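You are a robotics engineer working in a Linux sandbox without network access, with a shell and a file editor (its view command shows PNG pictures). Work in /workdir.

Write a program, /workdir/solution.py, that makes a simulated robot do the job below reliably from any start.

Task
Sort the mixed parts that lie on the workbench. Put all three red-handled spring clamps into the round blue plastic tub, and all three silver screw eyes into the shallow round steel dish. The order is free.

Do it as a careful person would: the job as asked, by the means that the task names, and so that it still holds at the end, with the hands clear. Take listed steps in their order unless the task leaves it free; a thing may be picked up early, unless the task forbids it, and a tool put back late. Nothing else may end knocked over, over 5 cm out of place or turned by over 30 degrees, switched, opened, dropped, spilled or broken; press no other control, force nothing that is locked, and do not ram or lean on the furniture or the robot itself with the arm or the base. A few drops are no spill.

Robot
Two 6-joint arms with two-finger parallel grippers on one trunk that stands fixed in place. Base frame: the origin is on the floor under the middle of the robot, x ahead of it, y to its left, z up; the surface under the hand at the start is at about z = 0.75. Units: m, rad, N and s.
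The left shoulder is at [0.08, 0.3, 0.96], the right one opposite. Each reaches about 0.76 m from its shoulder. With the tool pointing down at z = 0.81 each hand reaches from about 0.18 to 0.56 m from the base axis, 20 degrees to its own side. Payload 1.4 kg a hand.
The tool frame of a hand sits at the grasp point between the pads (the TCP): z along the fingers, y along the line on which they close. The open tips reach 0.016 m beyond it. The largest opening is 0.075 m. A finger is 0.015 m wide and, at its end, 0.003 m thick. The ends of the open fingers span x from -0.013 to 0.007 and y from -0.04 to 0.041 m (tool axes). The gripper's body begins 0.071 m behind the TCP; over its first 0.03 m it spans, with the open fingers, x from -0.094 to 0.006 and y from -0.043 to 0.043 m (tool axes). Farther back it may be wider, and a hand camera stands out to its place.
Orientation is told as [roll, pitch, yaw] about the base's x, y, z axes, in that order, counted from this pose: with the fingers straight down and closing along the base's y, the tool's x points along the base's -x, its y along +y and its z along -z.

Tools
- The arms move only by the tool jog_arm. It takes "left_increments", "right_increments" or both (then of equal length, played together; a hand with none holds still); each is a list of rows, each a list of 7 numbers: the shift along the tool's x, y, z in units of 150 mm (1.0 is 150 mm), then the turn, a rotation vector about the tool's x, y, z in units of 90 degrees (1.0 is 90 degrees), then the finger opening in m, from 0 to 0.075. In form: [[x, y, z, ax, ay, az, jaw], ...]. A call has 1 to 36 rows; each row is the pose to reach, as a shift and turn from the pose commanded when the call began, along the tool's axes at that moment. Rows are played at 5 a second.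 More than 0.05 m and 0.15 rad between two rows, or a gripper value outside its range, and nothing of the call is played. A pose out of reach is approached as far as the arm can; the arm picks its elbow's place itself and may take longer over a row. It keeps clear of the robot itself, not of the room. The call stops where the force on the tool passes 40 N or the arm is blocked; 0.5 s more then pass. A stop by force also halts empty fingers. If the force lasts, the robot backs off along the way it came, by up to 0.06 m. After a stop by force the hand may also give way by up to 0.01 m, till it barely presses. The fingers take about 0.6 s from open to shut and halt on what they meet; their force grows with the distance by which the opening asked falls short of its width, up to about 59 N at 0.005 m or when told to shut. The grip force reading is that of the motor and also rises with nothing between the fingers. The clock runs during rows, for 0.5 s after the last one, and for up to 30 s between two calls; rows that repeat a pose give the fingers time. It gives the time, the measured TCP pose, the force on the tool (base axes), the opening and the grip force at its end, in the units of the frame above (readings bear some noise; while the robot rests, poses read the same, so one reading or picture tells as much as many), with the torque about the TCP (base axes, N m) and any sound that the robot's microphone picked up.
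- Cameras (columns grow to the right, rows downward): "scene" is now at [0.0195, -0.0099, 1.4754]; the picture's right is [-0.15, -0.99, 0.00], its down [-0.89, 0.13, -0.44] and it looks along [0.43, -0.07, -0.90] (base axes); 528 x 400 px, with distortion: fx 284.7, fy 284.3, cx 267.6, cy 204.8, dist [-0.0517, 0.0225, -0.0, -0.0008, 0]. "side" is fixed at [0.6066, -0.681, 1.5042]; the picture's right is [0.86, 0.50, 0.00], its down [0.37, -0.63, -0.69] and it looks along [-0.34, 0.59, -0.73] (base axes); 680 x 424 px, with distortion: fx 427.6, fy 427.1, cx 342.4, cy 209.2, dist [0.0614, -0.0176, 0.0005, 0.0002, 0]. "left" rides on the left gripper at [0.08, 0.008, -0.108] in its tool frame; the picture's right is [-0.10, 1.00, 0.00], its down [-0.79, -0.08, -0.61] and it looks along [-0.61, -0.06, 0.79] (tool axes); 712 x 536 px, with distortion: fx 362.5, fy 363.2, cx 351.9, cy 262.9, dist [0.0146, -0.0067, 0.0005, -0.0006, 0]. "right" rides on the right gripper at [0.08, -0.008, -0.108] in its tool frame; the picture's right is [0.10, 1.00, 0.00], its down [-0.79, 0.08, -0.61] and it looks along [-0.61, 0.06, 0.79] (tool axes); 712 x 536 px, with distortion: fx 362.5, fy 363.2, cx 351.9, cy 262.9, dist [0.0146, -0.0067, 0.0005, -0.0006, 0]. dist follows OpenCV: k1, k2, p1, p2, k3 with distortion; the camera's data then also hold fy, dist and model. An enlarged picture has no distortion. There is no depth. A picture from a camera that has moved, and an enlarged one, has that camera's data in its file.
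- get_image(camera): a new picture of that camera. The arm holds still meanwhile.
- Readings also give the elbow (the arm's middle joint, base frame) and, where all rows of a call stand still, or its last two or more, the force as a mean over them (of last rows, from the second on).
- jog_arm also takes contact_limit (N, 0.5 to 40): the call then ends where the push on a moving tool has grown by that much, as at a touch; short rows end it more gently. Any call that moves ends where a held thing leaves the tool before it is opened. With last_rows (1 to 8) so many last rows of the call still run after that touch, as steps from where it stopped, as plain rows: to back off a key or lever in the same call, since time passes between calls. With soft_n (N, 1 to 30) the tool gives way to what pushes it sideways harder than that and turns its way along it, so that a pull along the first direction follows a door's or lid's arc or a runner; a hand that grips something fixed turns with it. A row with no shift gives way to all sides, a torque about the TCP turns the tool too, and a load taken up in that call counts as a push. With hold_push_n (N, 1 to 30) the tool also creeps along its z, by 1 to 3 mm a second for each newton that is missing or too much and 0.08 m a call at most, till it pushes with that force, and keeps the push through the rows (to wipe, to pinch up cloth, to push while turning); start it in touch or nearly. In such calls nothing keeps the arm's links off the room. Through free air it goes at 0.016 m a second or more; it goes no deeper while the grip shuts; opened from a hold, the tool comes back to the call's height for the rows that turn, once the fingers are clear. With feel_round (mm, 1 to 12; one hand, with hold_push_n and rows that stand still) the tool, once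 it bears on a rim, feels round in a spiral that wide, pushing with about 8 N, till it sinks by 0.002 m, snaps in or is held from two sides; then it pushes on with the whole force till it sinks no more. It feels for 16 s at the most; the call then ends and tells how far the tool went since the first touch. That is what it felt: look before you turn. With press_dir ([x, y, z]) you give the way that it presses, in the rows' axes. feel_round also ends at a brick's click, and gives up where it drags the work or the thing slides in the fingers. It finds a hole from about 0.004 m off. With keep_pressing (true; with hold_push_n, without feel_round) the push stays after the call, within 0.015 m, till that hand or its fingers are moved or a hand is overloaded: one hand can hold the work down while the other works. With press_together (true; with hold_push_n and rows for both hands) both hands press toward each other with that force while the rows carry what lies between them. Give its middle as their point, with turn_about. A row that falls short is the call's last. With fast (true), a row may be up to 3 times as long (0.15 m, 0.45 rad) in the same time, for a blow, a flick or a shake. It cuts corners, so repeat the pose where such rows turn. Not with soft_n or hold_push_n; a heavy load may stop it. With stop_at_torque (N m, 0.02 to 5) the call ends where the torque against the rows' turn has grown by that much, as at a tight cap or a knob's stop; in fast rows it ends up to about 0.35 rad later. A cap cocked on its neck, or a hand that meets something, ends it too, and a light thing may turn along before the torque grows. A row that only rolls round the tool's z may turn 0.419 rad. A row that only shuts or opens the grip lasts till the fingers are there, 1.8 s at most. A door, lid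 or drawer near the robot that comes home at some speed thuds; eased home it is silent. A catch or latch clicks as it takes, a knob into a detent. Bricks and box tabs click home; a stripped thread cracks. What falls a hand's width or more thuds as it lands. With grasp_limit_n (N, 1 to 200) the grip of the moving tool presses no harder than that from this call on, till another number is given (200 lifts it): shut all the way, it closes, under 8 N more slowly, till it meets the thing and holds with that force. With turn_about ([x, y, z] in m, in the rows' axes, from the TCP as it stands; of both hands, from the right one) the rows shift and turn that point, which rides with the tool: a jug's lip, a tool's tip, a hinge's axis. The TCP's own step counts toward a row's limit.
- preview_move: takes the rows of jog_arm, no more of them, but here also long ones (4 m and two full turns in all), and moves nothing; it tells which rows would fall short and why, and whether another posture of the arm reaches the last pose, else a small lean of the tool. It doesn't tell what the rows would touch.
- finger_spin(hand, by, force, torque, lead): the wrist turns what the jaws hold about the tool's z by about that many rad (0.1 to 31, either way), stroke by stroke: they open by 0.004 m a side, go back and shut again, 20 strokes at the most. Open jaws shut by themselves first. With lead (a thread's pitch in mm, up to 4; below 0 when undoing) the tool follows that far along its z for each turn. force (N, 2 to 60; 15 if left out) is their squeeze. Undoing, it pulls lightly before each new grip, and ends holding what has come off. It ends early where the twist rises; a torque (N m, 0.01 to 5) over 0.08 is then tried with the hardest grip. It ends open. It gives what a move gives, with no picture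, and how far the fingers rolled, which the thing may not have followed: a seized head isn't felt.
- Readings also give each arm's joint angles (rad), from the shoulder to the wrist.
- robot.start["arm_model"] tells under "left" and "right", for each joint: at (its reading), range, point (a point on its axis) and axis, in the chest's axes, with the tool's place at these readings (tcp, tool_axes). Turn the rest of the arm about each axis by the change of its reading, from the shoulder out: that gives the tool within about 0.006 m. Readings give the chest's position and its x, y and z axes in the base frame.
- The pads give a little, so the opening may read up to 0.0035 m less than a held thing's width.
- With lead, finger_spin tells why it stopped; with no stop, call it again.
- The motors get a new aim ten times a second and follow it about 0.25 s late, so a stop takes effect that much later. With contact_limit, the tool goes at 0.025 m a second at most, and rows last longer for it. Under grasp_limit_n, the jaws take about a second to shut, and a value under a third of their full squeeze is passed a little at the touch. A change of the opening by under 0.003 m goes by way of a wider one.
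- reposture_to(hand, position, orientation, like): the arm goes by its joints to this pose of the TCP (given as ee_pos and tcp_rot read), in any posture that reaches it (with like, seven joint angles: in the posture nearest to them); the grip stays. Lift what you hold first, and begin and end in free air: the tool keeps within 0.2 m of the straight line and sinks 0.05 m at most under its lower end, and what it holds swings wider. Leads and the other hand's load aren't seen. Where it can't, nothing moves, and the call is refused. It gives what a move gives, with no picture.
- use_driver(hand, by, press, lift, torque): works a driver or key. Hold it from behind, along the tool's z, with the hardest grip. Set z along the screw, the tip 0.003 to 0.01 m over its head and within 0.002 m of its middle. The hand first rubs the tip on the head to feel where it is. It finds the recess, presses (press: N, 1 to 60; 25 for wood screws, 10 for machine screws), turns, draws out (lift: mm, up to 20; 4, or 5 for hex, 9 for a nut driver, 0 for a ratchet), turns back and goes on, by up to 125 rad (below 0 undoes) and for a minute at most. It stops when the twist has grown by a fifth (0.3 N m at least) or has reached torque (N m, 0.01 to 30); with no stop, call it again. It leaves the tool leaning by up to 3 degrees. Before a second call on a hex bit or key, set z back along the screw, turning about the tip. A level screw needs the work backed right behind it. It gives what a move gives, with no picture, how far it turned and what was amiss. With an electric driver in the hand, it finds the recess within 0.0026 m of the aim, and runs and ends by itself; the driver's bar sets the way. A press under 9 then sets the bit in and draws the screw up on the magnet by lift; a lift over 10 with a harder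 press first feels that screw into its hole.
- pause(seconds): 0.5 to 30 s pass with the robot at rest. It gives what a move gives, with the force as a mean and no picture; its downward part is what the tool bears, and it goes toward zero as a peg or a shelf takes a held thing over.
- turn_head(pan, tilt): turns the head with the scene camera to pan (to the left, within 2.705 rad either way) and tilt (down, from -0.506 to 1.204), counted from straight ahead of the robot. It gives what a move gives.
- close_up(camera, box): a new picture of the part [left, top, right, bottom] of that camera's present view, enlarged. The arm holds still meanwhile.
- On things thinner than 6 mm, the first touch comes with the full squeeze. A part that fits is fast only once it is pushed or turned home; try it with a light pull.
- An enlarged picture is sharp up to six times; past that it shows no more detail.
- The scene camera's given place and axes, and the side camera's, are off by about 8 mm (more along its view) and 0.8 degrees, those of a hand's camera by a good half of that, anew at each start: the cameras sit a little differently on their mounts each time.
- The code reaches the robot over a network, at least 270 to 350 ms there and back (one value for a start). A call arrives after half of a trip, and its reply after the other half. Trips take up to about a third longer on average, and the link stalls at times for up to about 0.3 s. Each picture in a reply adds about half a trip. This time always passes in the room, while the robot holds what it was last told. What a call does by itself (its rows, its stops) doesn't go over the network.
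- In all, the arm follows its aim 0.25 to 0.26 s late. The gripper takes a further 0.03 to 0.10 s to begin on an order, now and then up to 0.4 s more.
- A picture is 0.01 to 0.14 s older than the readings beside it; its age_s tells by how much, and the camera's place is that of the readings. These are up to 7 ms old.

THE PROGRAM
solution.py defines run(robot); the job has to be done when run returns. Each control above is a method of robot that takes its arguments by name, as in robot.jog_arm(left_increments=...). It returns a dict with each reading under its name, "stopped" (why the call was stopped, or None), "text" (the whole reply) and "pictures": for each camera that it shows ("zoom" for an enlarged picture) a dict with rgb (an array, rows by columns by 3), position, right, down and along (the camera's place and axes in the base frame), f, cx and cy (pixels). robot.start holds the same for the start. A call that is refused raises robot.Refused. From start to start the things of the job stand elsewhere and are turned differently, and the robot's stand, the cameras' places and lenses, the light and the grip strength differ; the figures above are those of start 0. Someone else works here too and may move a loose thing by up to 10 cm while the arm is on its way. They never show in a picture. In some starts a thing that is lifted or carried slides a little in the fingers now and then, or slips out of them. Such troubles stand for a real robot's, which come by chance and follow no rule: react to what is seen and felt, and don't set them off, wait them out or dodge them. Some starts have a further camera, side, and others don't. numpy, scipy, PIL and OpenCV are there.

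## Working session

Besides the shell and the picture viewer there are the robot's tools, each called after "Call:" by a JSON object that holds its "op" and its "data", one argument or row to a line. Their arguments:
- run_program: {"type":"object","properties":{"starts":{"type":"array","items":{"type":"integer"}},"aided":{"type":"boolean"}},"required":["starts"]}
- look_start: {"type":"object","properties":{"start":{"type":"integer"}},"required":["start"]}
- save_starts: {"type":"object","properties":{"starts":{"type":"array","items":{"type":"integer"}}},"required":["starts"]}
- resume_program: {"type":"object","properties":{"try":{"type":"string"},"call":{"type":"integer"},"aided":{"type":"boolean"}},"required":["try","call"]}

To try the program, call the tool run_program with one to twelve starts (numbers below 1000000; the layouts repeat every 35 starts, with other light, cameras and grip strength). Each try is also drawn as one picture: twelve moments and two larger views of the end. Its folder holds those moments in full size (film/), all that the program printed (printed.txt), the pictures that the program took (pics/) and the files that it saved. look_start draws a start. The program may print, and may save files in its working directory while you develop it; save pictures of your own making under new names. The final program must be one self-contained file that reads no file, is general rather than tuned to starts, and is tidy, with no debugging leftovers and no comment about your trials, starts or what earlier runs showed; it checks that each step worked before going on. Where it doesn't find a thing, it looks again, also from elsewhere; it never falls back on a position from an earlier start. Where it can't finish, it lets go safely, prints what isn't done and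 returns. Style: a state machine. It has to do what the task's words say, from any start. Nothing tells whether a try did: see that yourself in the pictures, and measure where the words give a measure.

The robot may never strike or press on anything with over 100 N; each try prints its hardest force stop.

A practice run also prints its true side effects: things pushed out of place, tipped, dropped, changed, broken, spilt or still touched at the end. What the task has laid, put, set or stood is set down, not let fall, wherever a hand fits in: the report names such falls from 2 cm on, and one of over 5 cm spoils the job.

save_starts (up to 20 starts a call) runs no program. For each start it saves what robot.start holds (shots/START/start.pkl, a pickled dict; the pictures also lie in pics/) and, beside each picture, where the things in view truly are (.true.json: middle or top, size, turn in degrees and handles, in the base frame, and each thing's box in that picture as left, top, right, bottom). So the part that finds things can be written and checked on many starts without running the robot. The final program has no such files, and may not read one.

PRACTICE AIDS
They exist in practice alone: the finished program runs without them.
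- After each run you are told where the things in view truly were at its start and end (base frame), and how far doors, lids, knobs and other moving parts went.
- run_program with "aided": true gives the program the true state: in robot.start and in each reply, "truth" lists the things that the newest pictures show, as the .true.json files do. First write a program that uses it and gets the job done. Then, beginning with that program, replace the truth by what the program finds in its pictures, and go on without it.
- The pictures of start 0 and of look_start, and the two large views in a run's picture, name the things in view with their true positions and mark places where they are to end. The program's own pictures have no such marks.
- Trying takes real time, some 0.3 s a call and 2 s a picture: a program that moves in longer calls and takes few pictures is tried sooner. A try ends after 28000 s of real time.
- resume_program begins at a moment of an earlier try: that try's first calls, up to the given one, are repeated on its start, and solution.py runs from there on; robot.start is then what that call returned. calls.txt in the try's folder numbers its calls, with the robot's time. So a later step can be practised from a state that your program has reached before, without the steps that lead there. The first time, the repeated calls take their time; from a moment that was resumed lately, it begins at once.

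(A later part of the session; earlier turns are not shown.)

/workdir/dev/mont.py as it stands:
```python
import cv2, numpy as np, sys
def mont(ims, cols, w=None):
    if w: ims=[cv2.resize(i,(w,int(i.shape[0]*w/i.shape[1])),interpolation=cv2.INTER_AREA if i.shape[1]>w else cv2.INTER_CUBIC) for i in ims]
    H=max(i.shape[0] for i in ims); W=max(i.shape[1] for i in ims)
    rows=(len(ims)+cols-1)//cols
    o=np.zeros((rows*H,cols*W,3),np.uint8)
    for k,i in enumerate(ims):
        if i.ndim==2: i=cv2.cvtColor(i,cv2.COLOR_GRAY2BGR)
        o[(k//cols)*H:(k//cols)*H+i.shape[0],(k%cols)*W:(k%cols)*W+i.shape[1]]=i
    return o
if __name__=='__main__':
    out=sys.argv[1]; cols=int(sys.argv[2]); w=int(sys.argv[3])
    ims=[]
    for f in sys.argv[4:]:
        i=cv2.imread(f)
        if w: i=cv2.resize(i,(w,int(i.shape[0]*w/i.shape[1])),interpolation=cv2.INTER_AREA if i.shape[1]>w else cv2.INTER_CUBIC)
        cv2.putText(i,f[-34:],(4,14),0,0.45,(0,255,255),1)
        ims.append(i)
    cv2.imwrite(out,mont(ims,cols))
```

View /workdir/dev/m1.png

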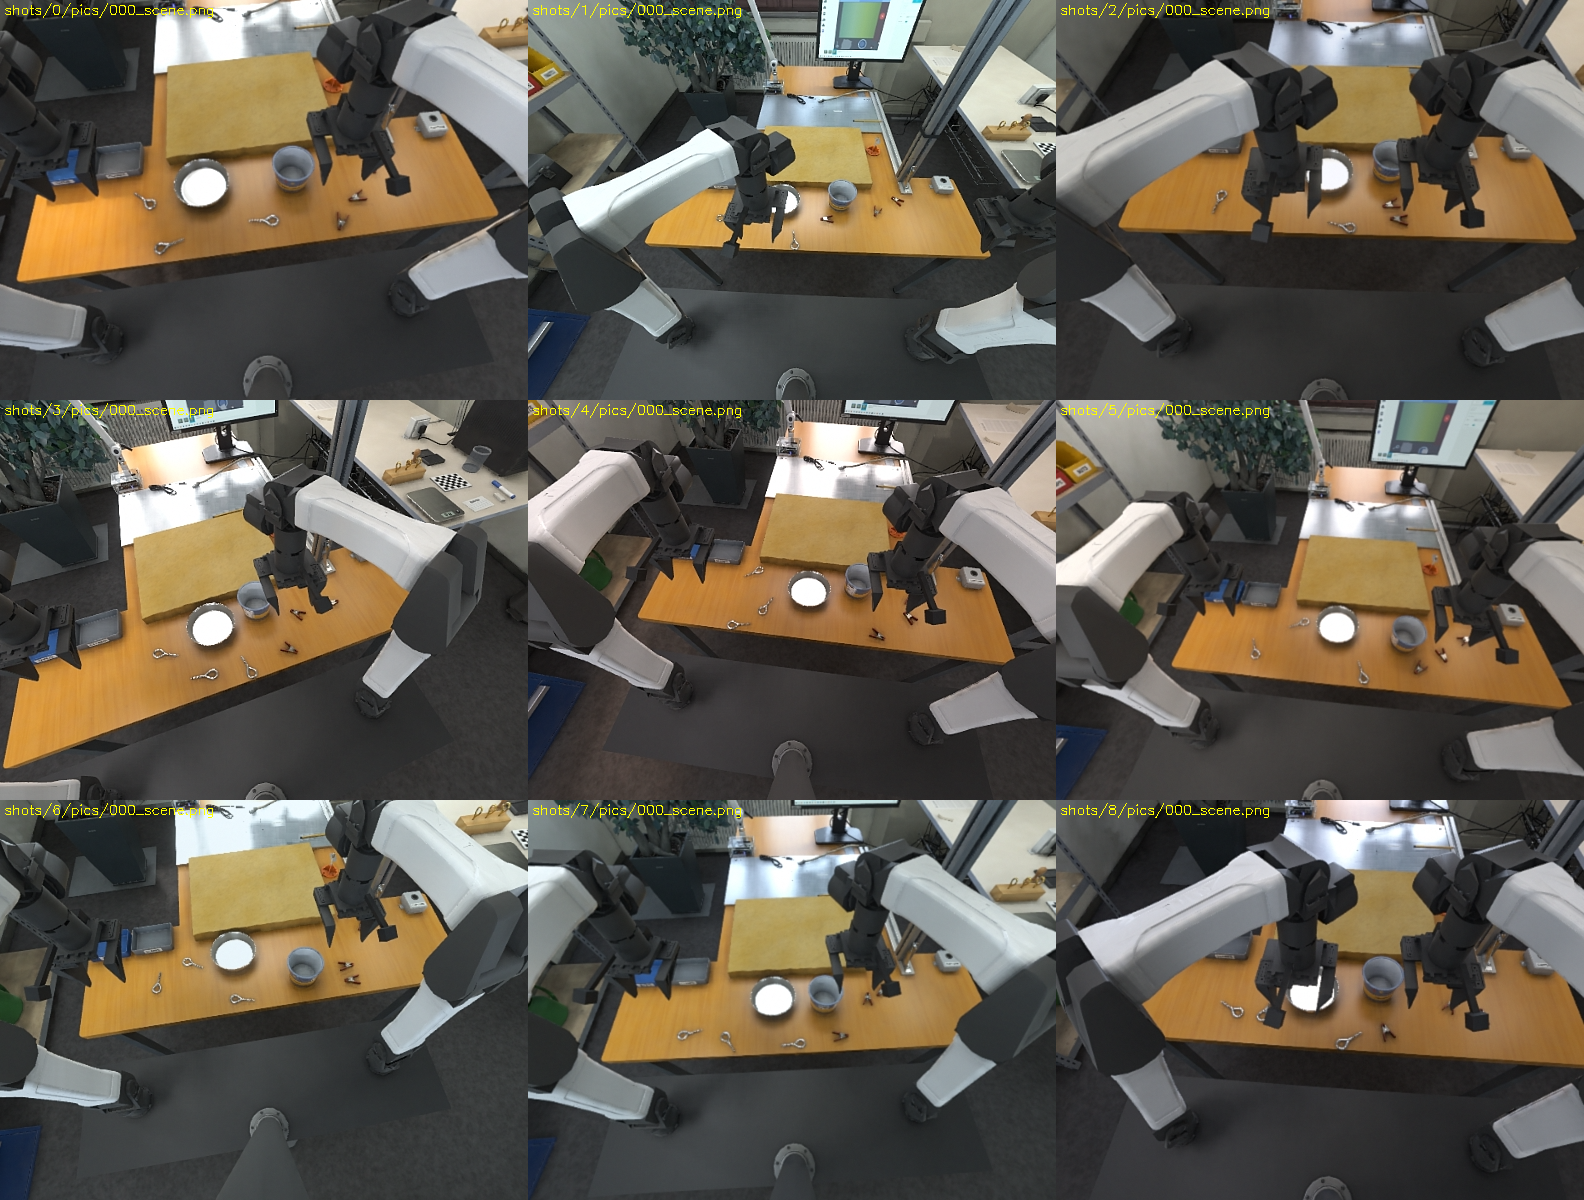

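View /workdir/dev/m2.png

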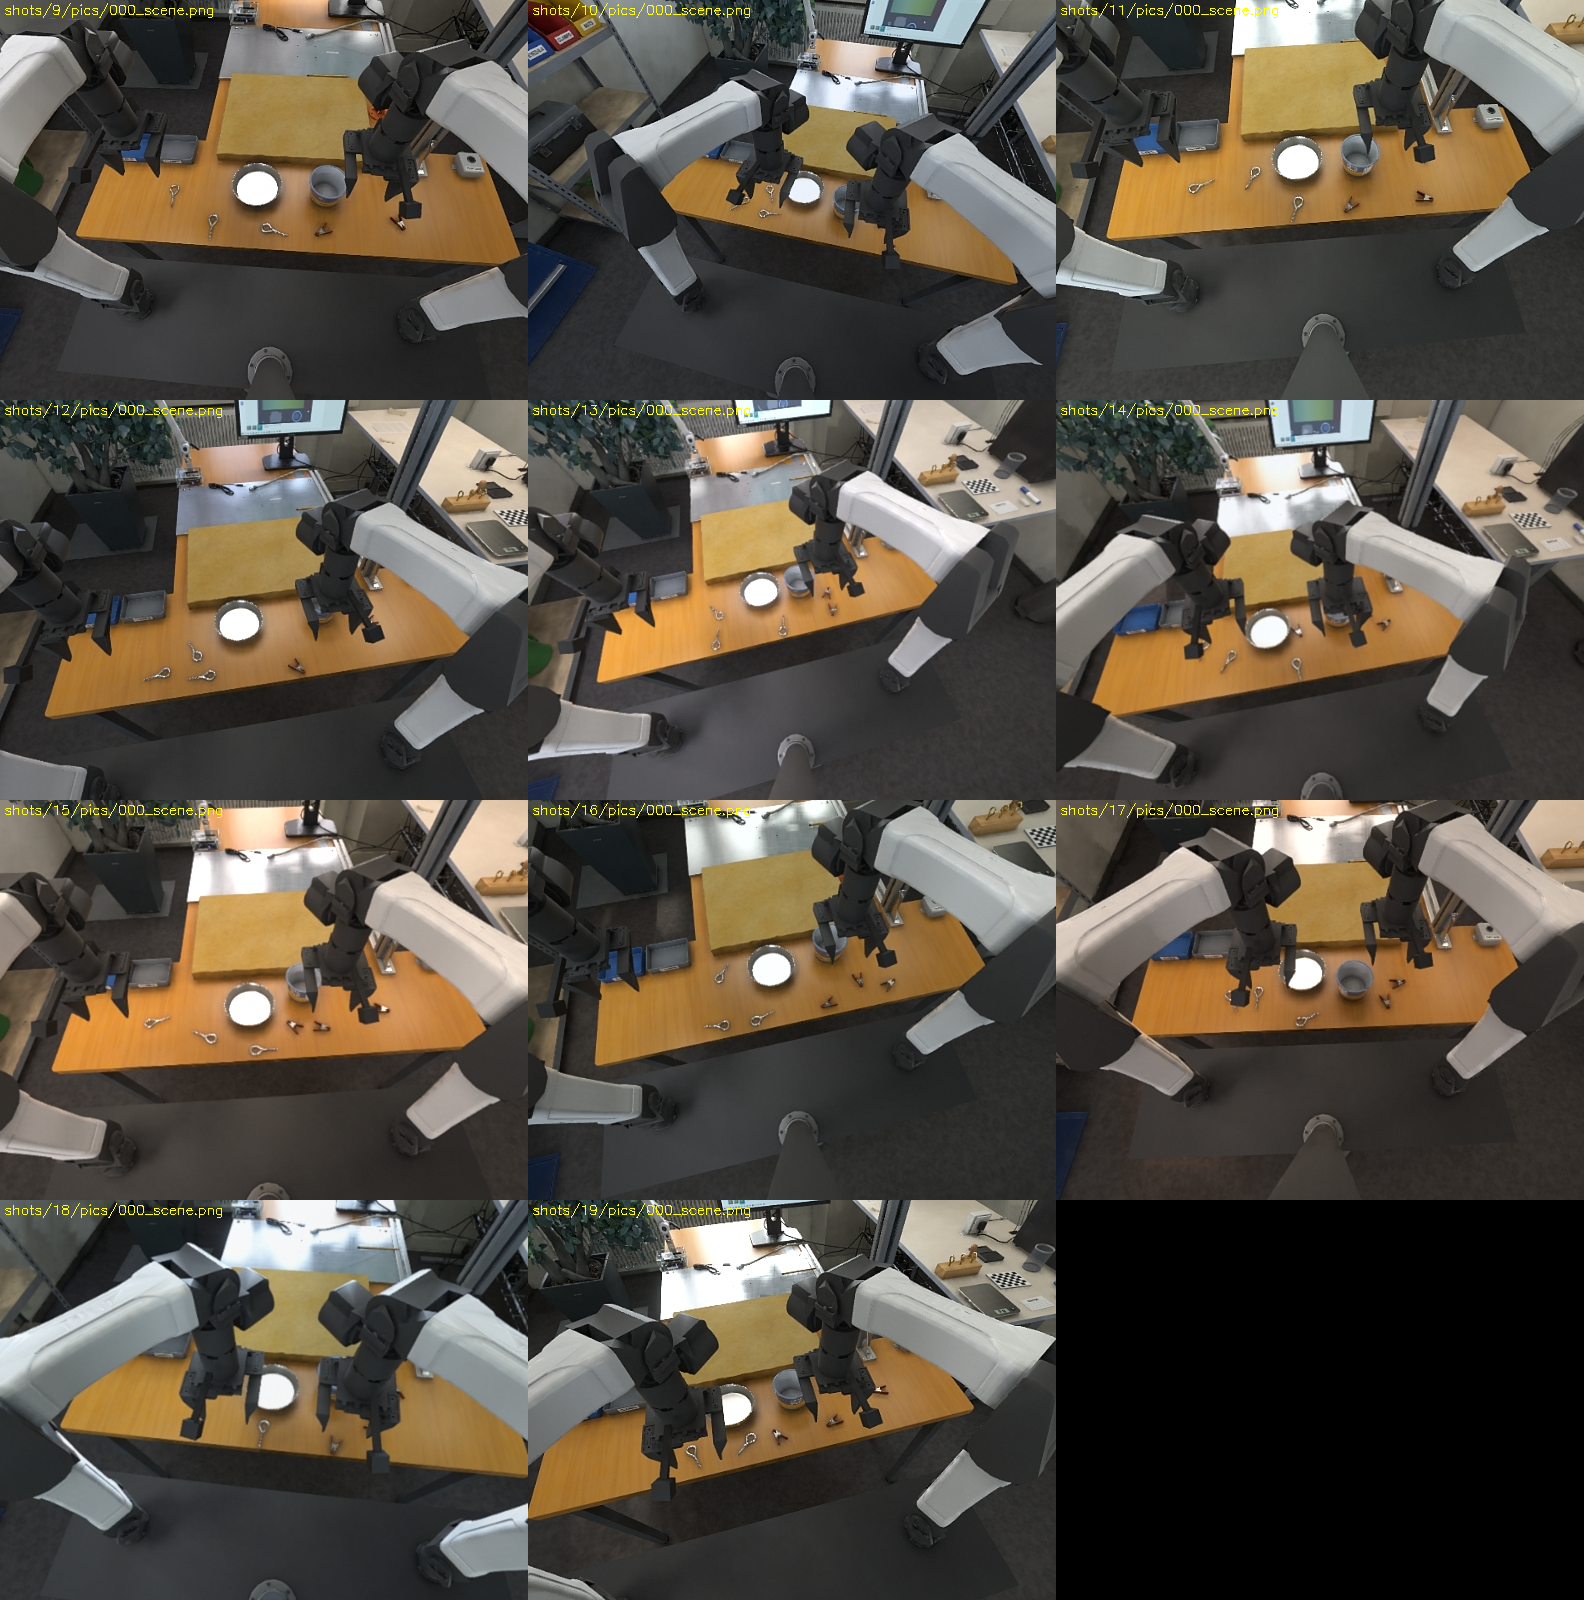

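```bash
cd /workdir; python3 dev/mont.py dev/m1.png 2 0 $(for i in 1 2 5 14; do echo shots/$i/pics/000_right.png; done) $(for i in 1 14; do echo shots/$i/pics/000_left.png; done)
python3 dev/mont.py dev/m2.png 2 0 $(for i in 1 2 5 14 6 12; do echo shots/$i/pics/000_side.png; done)
python3 - <<'E'
import pickle
for s in range(20):
    d=pickle.load(open(f'shots/{s}/start.pkl','rb'))
    print(s,[(c,p['rgb'].shape[:2],p['f'],p['position'].round(3).tolist()) for c,p in d['pictures'].items()])
E
```

```text
0 [('scene', (400, 528), 284.7, [0.02, -0.01, 1.475]), ('right', (536, 712), 362.5, [0.194, -0.201, 1.134]), ('left', (536, 712), 362.5, [0.225, 0.308, 1.133]), ('side', (424, 680), 427.6, [0.607, -0.681, 1.504])]
1 [('scene', (400, 528), 211.0, [0.032, 0.003, 1.487]), ('right', (536, 712), 362.5, [0.169, -0.483, 1.131]), ('left', (536, 712), 362.5, [0.173, 0.109, 1.133]), ('side', (424, 680), 527.6, [1.087, 0.34, 1.411])]
2 [('scene', (400, 528), 284.4, [0.025, 0.003, 1.48]), ('right', (536, 712), 362.5, [0.203, -0.187, 1.134]), ('left', (536, 712), 362.5, [0.18, 0.089, 1.134]), ('side', (424, 680), 474.4, [0.34, -0.866, 1.395])]
3 [('scene', (400, 528), 256.6, [0.024, -0.026, 1.483]), ('right', (536, 712), 362.5, [0.2, -0.192, 1.133]), ('left', (536, 712), 362.5, [0.226, 0.307, 1.133]), ('side', (424, 680), 565.7, [0.881, -0.165, 1.588])]
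4 [('scene', (400, 528), 224.4, [0.024, 0.008, 1.479]), ('right', (536, 712), 362.5, [0.206, -0.184, 1.133]), ('left', (536, 712), 362.5, [0.226, 0.309, 1.132]), ('side', (424, 680), 538.6, [0.999, -0.308, 1.44])]
5 [('scene', (400, 528), 223.3, [0.032, 0.006, 1.487]), ('right', (536, 712), 362.5, [0.214, -0.276, 1.129]), ('left', (536, 712), 362.5, [0.227, 0.308, 1.132]), ('side', (424, 680), 565.7, [1.024, 0.438, 1.898])]
6 [('scene', (400, 528), 245.4, [0.013, -0.01, 1.47]), ('right', (536, 712), 362.5, [0.237, -0.246, 1.133]), ('left', (536, 712), 362.5, [0.225, 0.308, 1.134]), ('side', (424, 680), 565.7, [1.304, 0.339, 1.704])]
7 [('scene', (400, 528), 232.4, [0.023, -0.003, 1.478]), ('right', (536, 712), 362.5, [0.22, -0.162, 1.135]), ('left', (536, 712), 362.5, [0.225, 0.308, 1.136]), ('side', (424, 680), 565.7, [1.044, -0.158, 1.397])]
8 [('scene', (400, 528), 291.1, [0.025, 0.005, 1.48]), ('right', (536, 712), 362.5, [0.209, -0.178, 1.134]), ('left', (536, 712), 362.5, [0.182, 0.083, 1.132]), ('side', (424, 680), 565.7, [1.061, -0.109, 1.439])]
9 [('scene', (400, 528), 263.7, [0.022, 0.005, 1.477]), ('right', (536, 712), 362.5, [0.202, -0.183, 1.134]), ('left', (536, 712), 362.5, [0.227, 0.308, 1.132]), ('side', (424, 680), 492.6, [0.881, 0.421, 1.473])]
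10 [('scene', (400, 528), 228.0, [0.027, 0.017, 1.484]), ('right', (536, 712), 362.5, [0.174, -0.103, 1.133]), ('left', (536, 712), 362.5, [0.218, 0.161, 1.133]), ('side', (424, 680), 565.7, [1.004, 0.029, 1.536])]
11 [('scene', (400, 528), 259.7, [0.015, -0.004, 1.471]), ('right', (536, 712), 362.5, [0.216, -0.165, 1.135]), ('left', (536, 712), 362.5, [0.226, 0.308, 1.136]), ('side', (424, 680), 565.7, [0.941, 0.079, 1.577])]
12 [('scene', (400, 528), 267.3, [0.033, -0.013, 1.489]), ('right', (536, 712), 362.5, [0.197, -0.197, 1.134]), ('left', (536, 712), 362.5, [0.225, 0.306, 1.132]), ('side', (424, 680), 565.7, [1.059, -0.058, 1.521])]
13 [('scene', (400, 528), 214.8, [0.024, -0.017, 1.48]), ('right', (536, 712), 362.5, [0.209, -0.174, 1.134]), ('left', (536, 712), 362.5, [0.226, 0.309, 1.134]), ('side', (424, 680), 565.7, [1.034, 0.151, 1.469])]
14 [('scene', (400, 528), 236.5, [0.03, -0.014, 1.486]), ('right', (536, 712), 362.5, [0.176, -0.106, 1.133]), ('left', (536, 712), 362.5, [0.212, 0.167, 1.134]), ('side', (424, 680), 565.7, [1.003, -0.212, 1.396])]
15 [('scene', (400, 528), 267.9, [0.028, -0.004, 1.483]), ('right', (536, 712), 362.5, [0.217, -0.161, 1.134]), ('left', (536, 712), 362.5, [0.226, 0.309, 1.134]), ('side', (424, 680), 565.7, [1.068, 0.096, 1.464])]
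16 [('scene', (400, 528), 243.5, [0.012, -0.013, 1.47]), ('right', (536, 712), 362.5, [0.195, -0.196, 1.133]), ('left', (536, 712), 362.5, [0.226, 0.31, 1.133]), ('side', (424, 680), 565.7, [1.111, 0.15, 1.798])]
17 [('scene', (400, 528), 246.7, [0.017, -0.003, 1.473]), ('right', (536, 712), 362.5, [0.218, -0.164, 1.135]), ('left', (536, 712), 362.5, [0.174, 0.108, 1.133]), ('side', (424, 680), 451.9, [0.544, -0.739, 1.44])]
18 [('scene', (400, 528), 286.1, [0.024, 0.008, 1.479]), ('right', (536, 712), 362.5, [0.169, -0.117, 1.134]), ('left', (536, 712), 362.5, [0.169, 0.12, 1.134]), ('side', (424, 680), 517.4, [0.959, 0.264, 1.481])]
19 [('scene', (400, 528), 275.4, [0.029, -0.019, 1.486]), ('right', (536, 712), 362.5, [0.204, -0.184, 1.134]), ('left', (536, 712), 362.5, [0.175, 0.105, 1.133]), ('side', (424, 680), 564.4, [1.046, -0.021, 1.472])]
```

View /workdir/dev/m1.png

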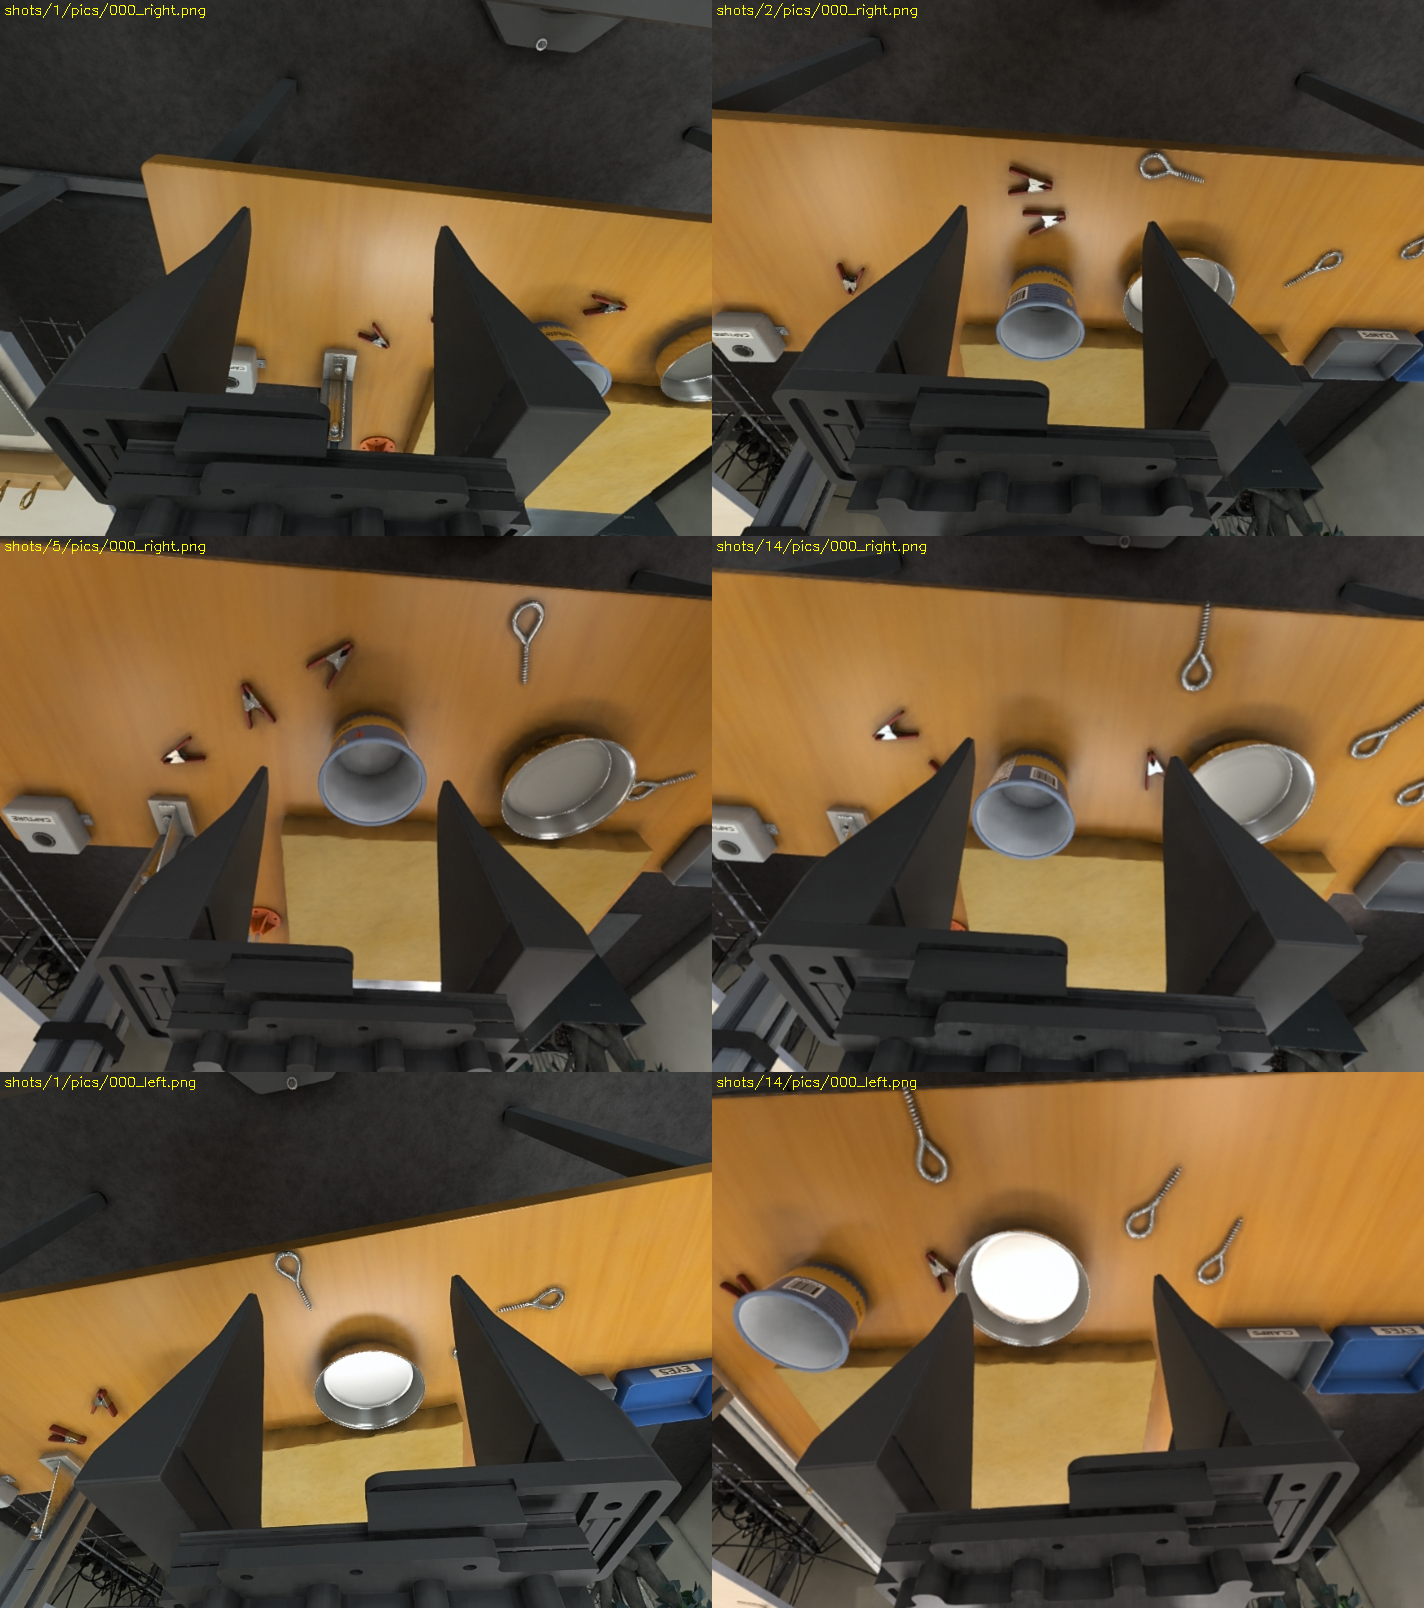

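View /workdir/dev/m2.png

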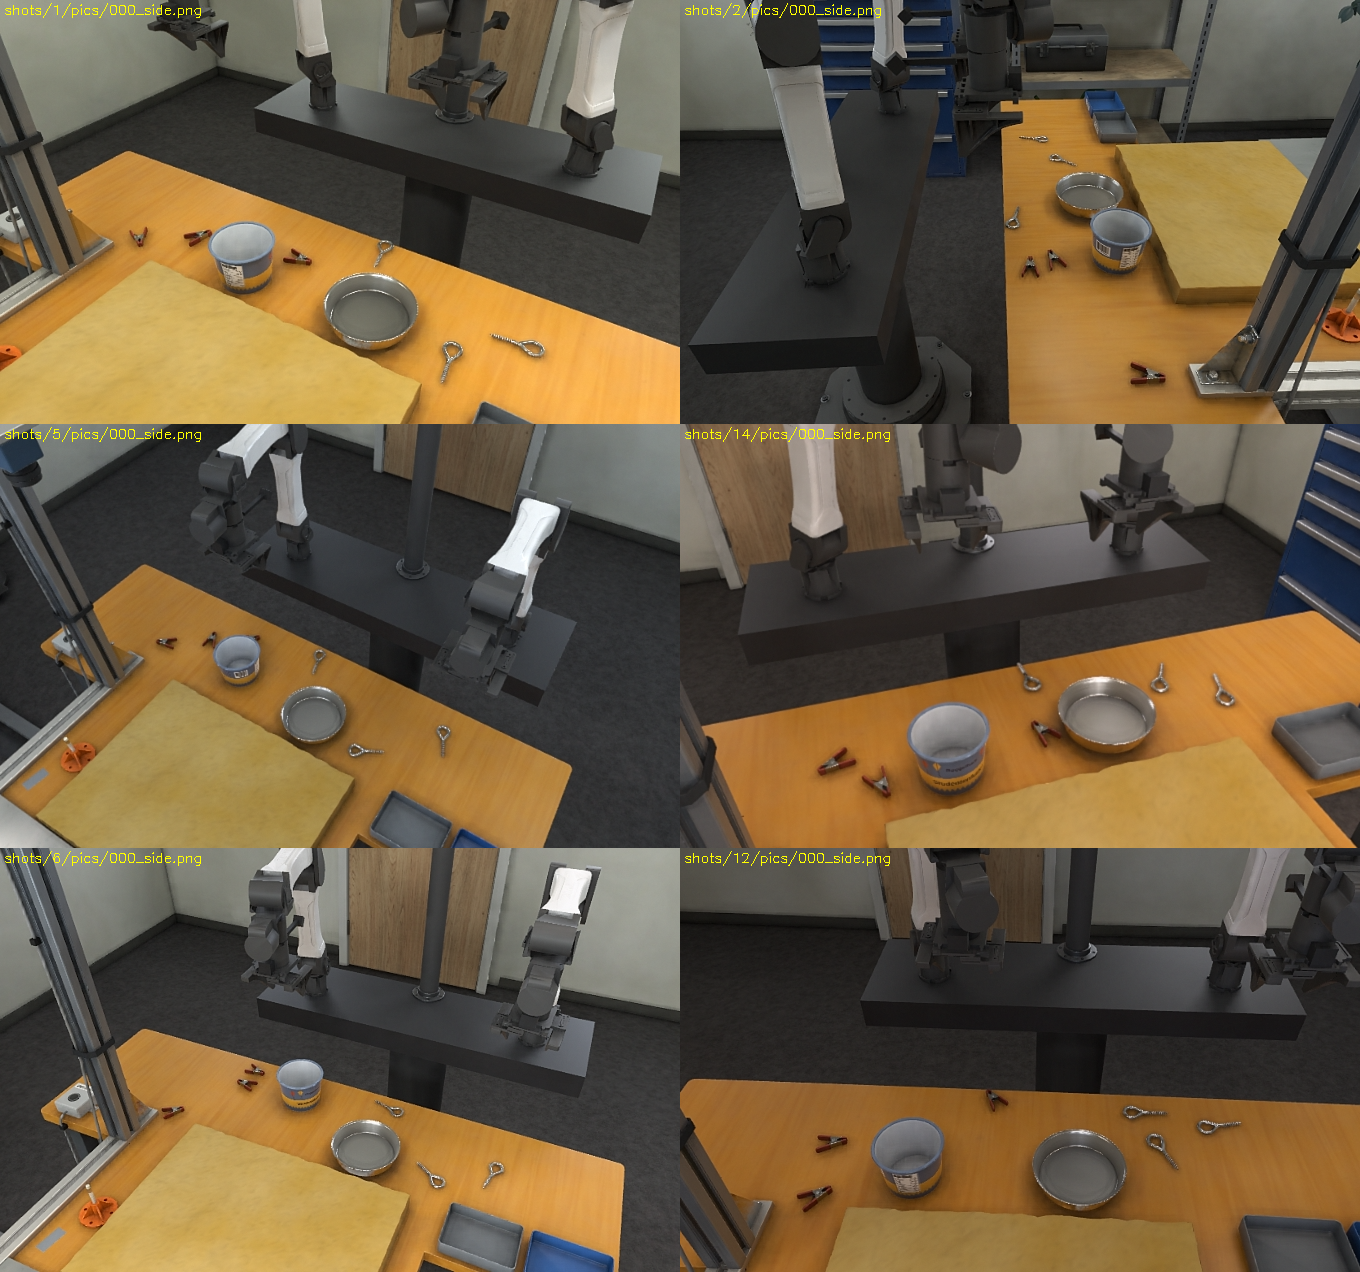

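```bash
cd /workdir; cat > dev/lib0.py <<'E'
import numpy as np, cv2, pickle, time, json
from scipy.spatial.transform import Rotation as Rot
R0=np.diag([-1.,1,-1])
def rpy2R(r): return Rot.from_euler('xyz',r).as_matrix()@R0
def R2rpy(R): return Rot.from_matrix(R@R0).as_euler('xyz')
def pose(yaw,tilt=0,roll=0): return rpy2R([roll,-tilt,yaw])
LOG=[]
class B:
    def __init__(s,robot):
        s.r=robot; s.last=robot.start; s.jaw={'left':.075,'right':.075}
    def p(s,h): return np.array(s.last[h+'_ee_pos'])
    def R(s,h): return rpy2R(s.last[h+'_tcp_rot'])
    def call(s,name,tag='',**k):
        t=time.time(); r=getattr(s.r,name)(**k)
        LOG.append((name,tag,k,r))
        if 'left_ee_pos' in r: s.last=r
        return r
    def rows(s,h,p,R,jaw=None,step=.03,ang=.12,hold=0):
        p0,Ra=s.p(h),s.R(h)
        d=Ra.T@(np.array(p)-p0); w=Rot.from_matrix(Ra.T@R).as_rotvec()
        n=int(min(36-hold,max(1,np.ceil(np.linalg.norm(d)/step),np.ceil(np.linalg.norm(w)/ang))))
        if jaw is not None: s.jaw[h]=jaw
        rows=[[*(d*(i+1)/n/.15),*(w*(i+1)/n/(np.pi/2)),s.jaw[h]] for i in range(n)]
        return [[float(x) for x in r] for r in rows+[rows[-1]]*hold]
    def go(s,h,p,R,jaw=None,step=.03,ang=.12,hold=0,tag='',**k):
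        r=s.call('jog_arm',tag,**{h+'_increments':s.rows(h,p,R,jaw,step,ang,hold)},**k)
        print(tag,h,'t',r['clock'],'err mm',((s.p(h)-p)*1000).round(1),'rot deg',np.degrees(Rot.from_matrix(s.R(h)@R.T).as_rotvec()).round(1),'F',r[h+'_ft_force'],'w',r[h+'_gripper_width'],r[h+'_gripper_force'],r['stopped'],list(r.get('pictures',{})))
        return r
    def pic(s,c,tag=''): return s.call('get_image',tag,camera=c)
    def save(s): pickle.dump((s.r.start,LOG),open('log.pkl','wb'))
E
cat > dev/e1.py <<'E'
def run(robot):
    b=B(robot)
    try:
        r=b.go('left',[.15,.5,1.05],pose(1.1),tag='park')
        print(r['text']); print([k for k in r])
        b.go('right',[.15,-.5,1.05],pose(-1.1),tag='park')
        r=b.call('turn_head',pan=0,tilt=1.05); print(r['text'],list(r.get('pictures',{})))
        r=b.pic('scene'); print(r['text'],[k for k in r])
        r=b.call('close_up',camera='scene',box=[290,120,440,240]); print(r['text'],{k:(v if k!='rgb' else v.shape) for k,v in r['pictures']['zoom'].items()})
        r=b.call('close_up',camera='scene',box=[80,120,440,260]); print(r['text'],{k:(v if k!='rgb' else v.shape) for k,v in r['pictures']['zoom'].items()})
        b.go('right',[.28,-.255,.95],pose(0),tag='a')
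        b.go('right',[.28,-.255,.88],pose(-.47),tag='a')
        b.go('right',[.28,-.255,.80],pose(-.47),tag='a')
        b.go('right',[.28,-.255,.80],pose(-.47),tag='a')
        b.pic('right'); b.pic('side')
        b.call('close_up',camera='right',box=[280,140,440,260])
        b.call('close_up',camera='side',box=[220,120,420,320])
        b.go('right',[.28,-.255,.80],pose(-.47),jaw=0.04,tag='a')
        b.pic('right')
        r=b.call('preview_move',right_increments=[[-3,0,0,0,0,0,.04]]); print(r['text'],[k for k in r])
        r=b.call('pause',seconds=.5); print(r['text'])
    finally: b.save()
E
cat dev/lib0.py dev/e1.py > solution.py
```

```text
(no output)
```

Call:
{"op": "run_program", "data": {
  "starts": [0],
  "aided": true
}}

```text
start 0: the program ran to its end; ended at 18 s after 18 calls; force stops 0; side effects: none; picture: runs/002_start0/film.png
truly, at the start (base frame, m): spring clamp middle [0.28, -0.255, 0.756], turned 153.0 degrees; nut tub middle [0.436, -0.138, 0.792], turned -163.0 degrees; spring clamp middle [0.441, -0.399, 0.756], turned 165.0 degrees; spring clamp middle [0.341, -0.312, 0.756], turned 102.0 degrees; screw eye middle [0.427, 0.283, 0.753], turned 48.0 degrees; steel parts dish middle [0.44, 0.113, 0.771], turned -71.0 degrees; screw eye middle [0.317, -0.042, 0.753], turned 82.0 degrees; screw eye middle [0.284, 0.212, 0.753], turned -74.0 degrees; clamp lever middle [0.286, -0.24, 0.756], turned to -0.0 degrees (shut 0.0, open 27.0); clamp lever middle [0.356, -0.307, 0.756], turned to -0.0 degrees (shut 0.0, open 27.0); clamp tray middle [0.562, 0.36, 0.766], turned -90.0 degrees; clamp lever middle [0.445, -0.384, 0.756], turned to -0.0 degrees (shut 0.0, open 27.0); eye tray middle [0.562, 0.515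, 0.766], turned -90.0 degrees
truly, at the end (base frame, m): spring clamp middle [0.28, -0.255, 0.756], turned 153.0 degrees; nut tub middle [0.436, -0.138, 0.792], turned -163.0 degrees; spring clamp middle [0.441, -0.399, 0.756], turned 165.0 degrees; spring clamp middle [0.341, -0.312, 0.756], turned 102.0 degrees; screw eye middle [0.427, 0.283, 0.753], turned 48.0 degrees; steel parts dish middle [0.44, 0.113, 0.771], turned -71.0 degrees; screw eye middle [0.317, -0.042, 0.753], turned 82.0 degrees; screw eye middle [0.284, 0.212, 0.753], turned -74.0 degrees; clamp lever middle [0.286, -0.24, 0.756], turned to -0.0 degrees (shut 0.0, open 27.0); clamp lever middle [0.356, -0.307, 0.756], turned to -0.0 degrees (shut 0.0, open 27.0); clamp lever middle [0.445, -0.384, 0.756], turned to -0.0 degrees (shut 0.0, open 27.0); clamp tray middle [0.562, 0.36, 0.766], turned -90.0 degrees; eye tray middle [0.562, 0.515, 0.766], turned -90.0 degrees
truly, parts that move: clamp lever turns from 0 (shut) to 27 (open) degrees: -0 at the start, -0 to -0 on the way, -0 at the end; clamp lever turns from 0 (shut) to 27 (open) degrees: -0 at the start, -0 to -0 on the way, -0 at the end; clamp lever turns from 0 (shut) to 27 (open) degrees: -0 at the start, -0 to -0 on the way, -0 at the end
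ght_joint angles: [0.173, -0.119, 0.0, 1.738, 1.525, 1.566, 0.384]
right_elbow: [0.0522, -0.3022, 1.2242]
chest position: [-0.0001, 0.0, 0.96]
chest axes: [[1.0, 0.0, 0.0], [0.0, 1.0, 0.0], [0.0, 0.0, 1.0]]
head pan, tilt: [0.0, 1.051] []
taken ['stopped', 'text', 'taken', 'truth', 'pictures']
3.26 times; it has an f, cx and cy of its own {'position': array([0.0256, 0.    , 1.4802]), 'right': array([ 5.e-04, -1.e+00,  0.e+00]), 'down': array([-8.678e-01, -4.000e-04, -4.969e-01]), 'along': array([ 4.969e-01,  2.000e-04, -8.678e-01]), 'f': 927.5, 'cx': -59.5, 'cy': 282.3, 'age_s': 0.041, 'rgb': (399, 528, 3)}
1.44 times; it has an f, cx and cy of its own {'position': array([0.0256, 0.    , 1.4802]), 'right': array([ 5.e-04, -1.e+00,  0.e+00]), 'down': array([-8.678e-01, -4.000e-04, -4.969e-01]), 'along': array([ 4.969e-01,  2.000e-04, -8.678e-01]), 'f': 409.1, 'cx': 274.8, 'cy': 221.3, 'age_s': 0.029, 'rgb': (399, 528, 3)}
a right t 7.5 err mm [-1.3 -1.4  2.1] rot deg [ 0.1 -0.  -0.1] F [-0.6, 0.6, 1.7] w 0.075 0.2 None []
a right t 9.2 err mm [-1.2 -0.4  1.4] rot deg [ 0.1 -0.2  0.5] F [0.6, 1.5, 1.8] w 0.075 0.1 None []
a right t 10.6 err mm [ 2.6 -1.1 -0.4] rot deg [0. 0. 0.] F [-0.6, 1.3, 1.9] w 0.075 0.0 None []
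a right t 11.7 err mm [-1.6 -1.  -2.6] rot deg [-0.1  0.5 -0.1] F [1.7, -0.4, 0.8] w 0.075 0.1 None []
a right t 15.2 err mm [-2.3 -0.3 -2.5] rot deg [-0.1  0.5 -0.2] F [1.9, 0.3, -1.4] w 0.0399 0.0 None []
right hand would fall short: row 1 (row 1: the arm can't take that pose from this posture; short by 0.155 m and 0.0 rad; no clear posture reaches the last pose from here) ['stopped', 'text', 'right hand would fall short', 'truth', 'pictures']
clock: 17.4
left_ee_pos: [0.2469, 0.3827, 1.0336]
left_tcp_rot: [0.007, -0.005, 0.438]
left_ft_force: [0.5, 0.6, 1.5]
left_mean force: [1.74, 0.06, 0.36]
left_torque: [0.02, -0.05, 0.05]
left_gripper_width: 0.0752
left_gripper_force: 0.1
left_joint angles: [-0.415, -0.075, 0.0, 1.682, 1.529, 1.58, 0.023]
left_elbow: [0.0594, 0.2997, 1.2242]
right_ee_pos: [0.2777, -0.2553, 0.7975]
right_tcp_rot: [-0.005, 0.007, -0.473]
right_ft_force: [3.0, -0.9, -1.3]
right_mean force: [2.51, 0.17, -1.23]
right_torque: [0.03, 0.03, 0.0]
right_gripper_width: 0.0399
right_gripper_force: 0.2
right_joint angles: [0.096, 0.239, 0.0, 2.361, 0.55, 1.571, 0.569]
right_elbow: [0.1436, -0.2948, 1.2165]
chest position: [-0.0001, 0.0, 0.96]
chest axes: [[1.0, 0.0, 0.0], [0.0, 1.0, 0.0], [0.0, 0.0, 1.0]]
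head pan, tilt: [0.0, 1.051]
```

```bash
cd /workdir; ls runs/002_start0 runs/002_start0/*/; cat runs/002_start0/calls.txt | cut -c1-200; head -c 2500 runs/002_start0/printed.txt
```

```text
runs/002_start0:
calls.txt
film
film.png
log.pkl
pics
printed.txt
solution.py

runs/002_start0/film/:
00_0s.png
01_0s.png
02_5s.png
03_5s.png
04_5s.png
05_11s.png
06_11s.png
07_16s.png
08_16s.png
09_16s.png
10_18s.png
11_18s.png

runs/002_start0/pics/:
000_left.json
000_left.png
000_right.json
000_right.png
000_scene.json
000_scene.png
000_side.json
000_side.png
004_scene.json
004_scene.png
005_zoom.json
005_zoom.png
006_zoom.json
006_zoom.png
012_right.json
012_right.png
013_side.json
013_side.png
014_zoom.json
014_zoom.png
015_zoom.json
015_zoom.png
017_right.json
017_right.png
1 1.8 s jog_arm
2 3.2 s jog_arm
3 4.6 s turn_head
4 5.0 s get_image
5 5.4 s close_up
6 5.9 s close_up
7 7.5 s jog_arm
8 9.2 s jog_arm
9 10.6 s jog_arm
10 11.7 s jog_arm
11 12.0 s get_image
12 12.5 s get_image
13 13.0 s close_up
14 13.5 s close_up
15 15.2 s jog_arm
16 15.5 s get_image
17 16.1 s preview_move
18 17.4 s pause
park left t 1.8 err mm [  97.3 -117.4  -16.4] rot deg [  0.5   0.1 -37.9] F [2.5, -0.2, 0.7] w 0.0752 0.1 None []
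clock: 1.8
left_ee_pos: [0.2473, 0.3826, 1.0336]
left_tcp_rot: [0.007, -0.005, 0.438]
left_ft_force: [2.5, -0.2, 0.7]
left_torque: [0.03, -0.04, 0.02]
left_gripper_width: 0.0752
left_gripper_force: 0.1
left_joint angles: [-0.415, -0.075, 0.0, 1.682, 1.529, 1.578, 0.023]
left_elbow: [0.0594, 0.2997, 1.2242]
left hand out of reach, approached as far as the arm can: row 5 (row 5: joint 4 at its end (1 is at the shoulder); short by 0.026 m and 0.105 rad)
right_ee_pos: [0.271, -0.1913, 1.0258]
right_tcp_rot: [0.002, 0.014, 0.002]
right_ft_force: [-0.2, -0.3, -0.7]
right_torque: [-0.01, -0.02, 0.01]
right_gripper_width: 0.075
right_gripper_force: 0.1
right_joint angles: [0.4, 0.044, 0.0, 1.6, 1.51, 1.564, 0.398]
right_elbow: [0.0901, -0.2888, 1.2252]
left joints allow a turn about the tool's z of: [1.047, -0.873]
chest position: [-0.0001, 0.0, 0.96]
chest axes: [[1.0, 0.0, 0.0], [0.0, 1.0, 0.0], [0.0, 0.0, 1.0]]
head pan, tilt: [-0.15, 1.121]
['stopped', 'text', 'clock', 'left_ee_pos', 'left_tcp_rot', 'left_ft_force', 'left_torque', 'left_gripper_width', 'left_gripper_force', 'left_joint angles', 'left_elbow', 'left hand out of reach, approached as far as the arm can', 'right_ee_pos', 'right_tcp_rot', 'right_ft_force', 'right_torque', 'right_gripper_width', 'right_gripper_force', 'right_joint angles', 'right_elbow', "left joints allow a turn about the tool's z of", 'chest position', 'chest axes', 'head pan, tilt', 'truth', 'pictures']
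park right t 3.2 err mm [ 99.2 250.8 -19.7] rot deg [ 0.2  0.  50.8] F [3.9, 1.7, 3.1] w 0.075 0.0 None []
clock: 4.6
left_ee_pos: [0.2472, 0.3826, 1.0336]
left_tcp_rot: [0.009, -0.005, 0.438]
left_ft_force: [2.2, 0.1, 1.0]
left_torque: [0.06, -0.04, 0.02]
left_gripper_width: 0.0752
left_gripper_force: 0.0
left_joint angles: [-0.415, -0.075, 0.0, 1.682, 1.529, 1.58, 0.023]
left_elbow: [0.0594, 0.2997, 1.2242]
right_ee_pos: [0.2492, -0.2494, 1.0302]
right_tcp_rot: [0.003, 0.003, -0.211]
right_ft_force: [2.2, 2.5, 2.1]
right_torque: [0.0, -0.02, -0.05]
right_gripper_width: 0.075
right_gripper_force: 0.0
right_joint angles: [0.173, -0.119, 0.0, 1.738, 1.525, 1.566, 0.384]
right_elbow: [0.0522, -0.3022, 1.2242]
chest position: [-0.0001, 0.0, 0.96]
chest axes: [[1.0, 0.0, 0.0], [0.0, 1.0, 0.0], [0.0, 0.0, 1.0]]
head pan, tilt: [0.0, 1.051] []
taken ['stopped', 'text', 'taken', 'truth', 'pictures']
3.26 times; it has an f, cx
```

```bash
cd /workdir; P=runs/002_start0/pics; python3 dev/mont.py dev/m1.png 2 712 $P/005_zoom.png $P/006_zoom.png $P/012_right.png $P/014_zoom.png $P/015_zoom.png $P/017_right.png
```

```text
(no output)
```

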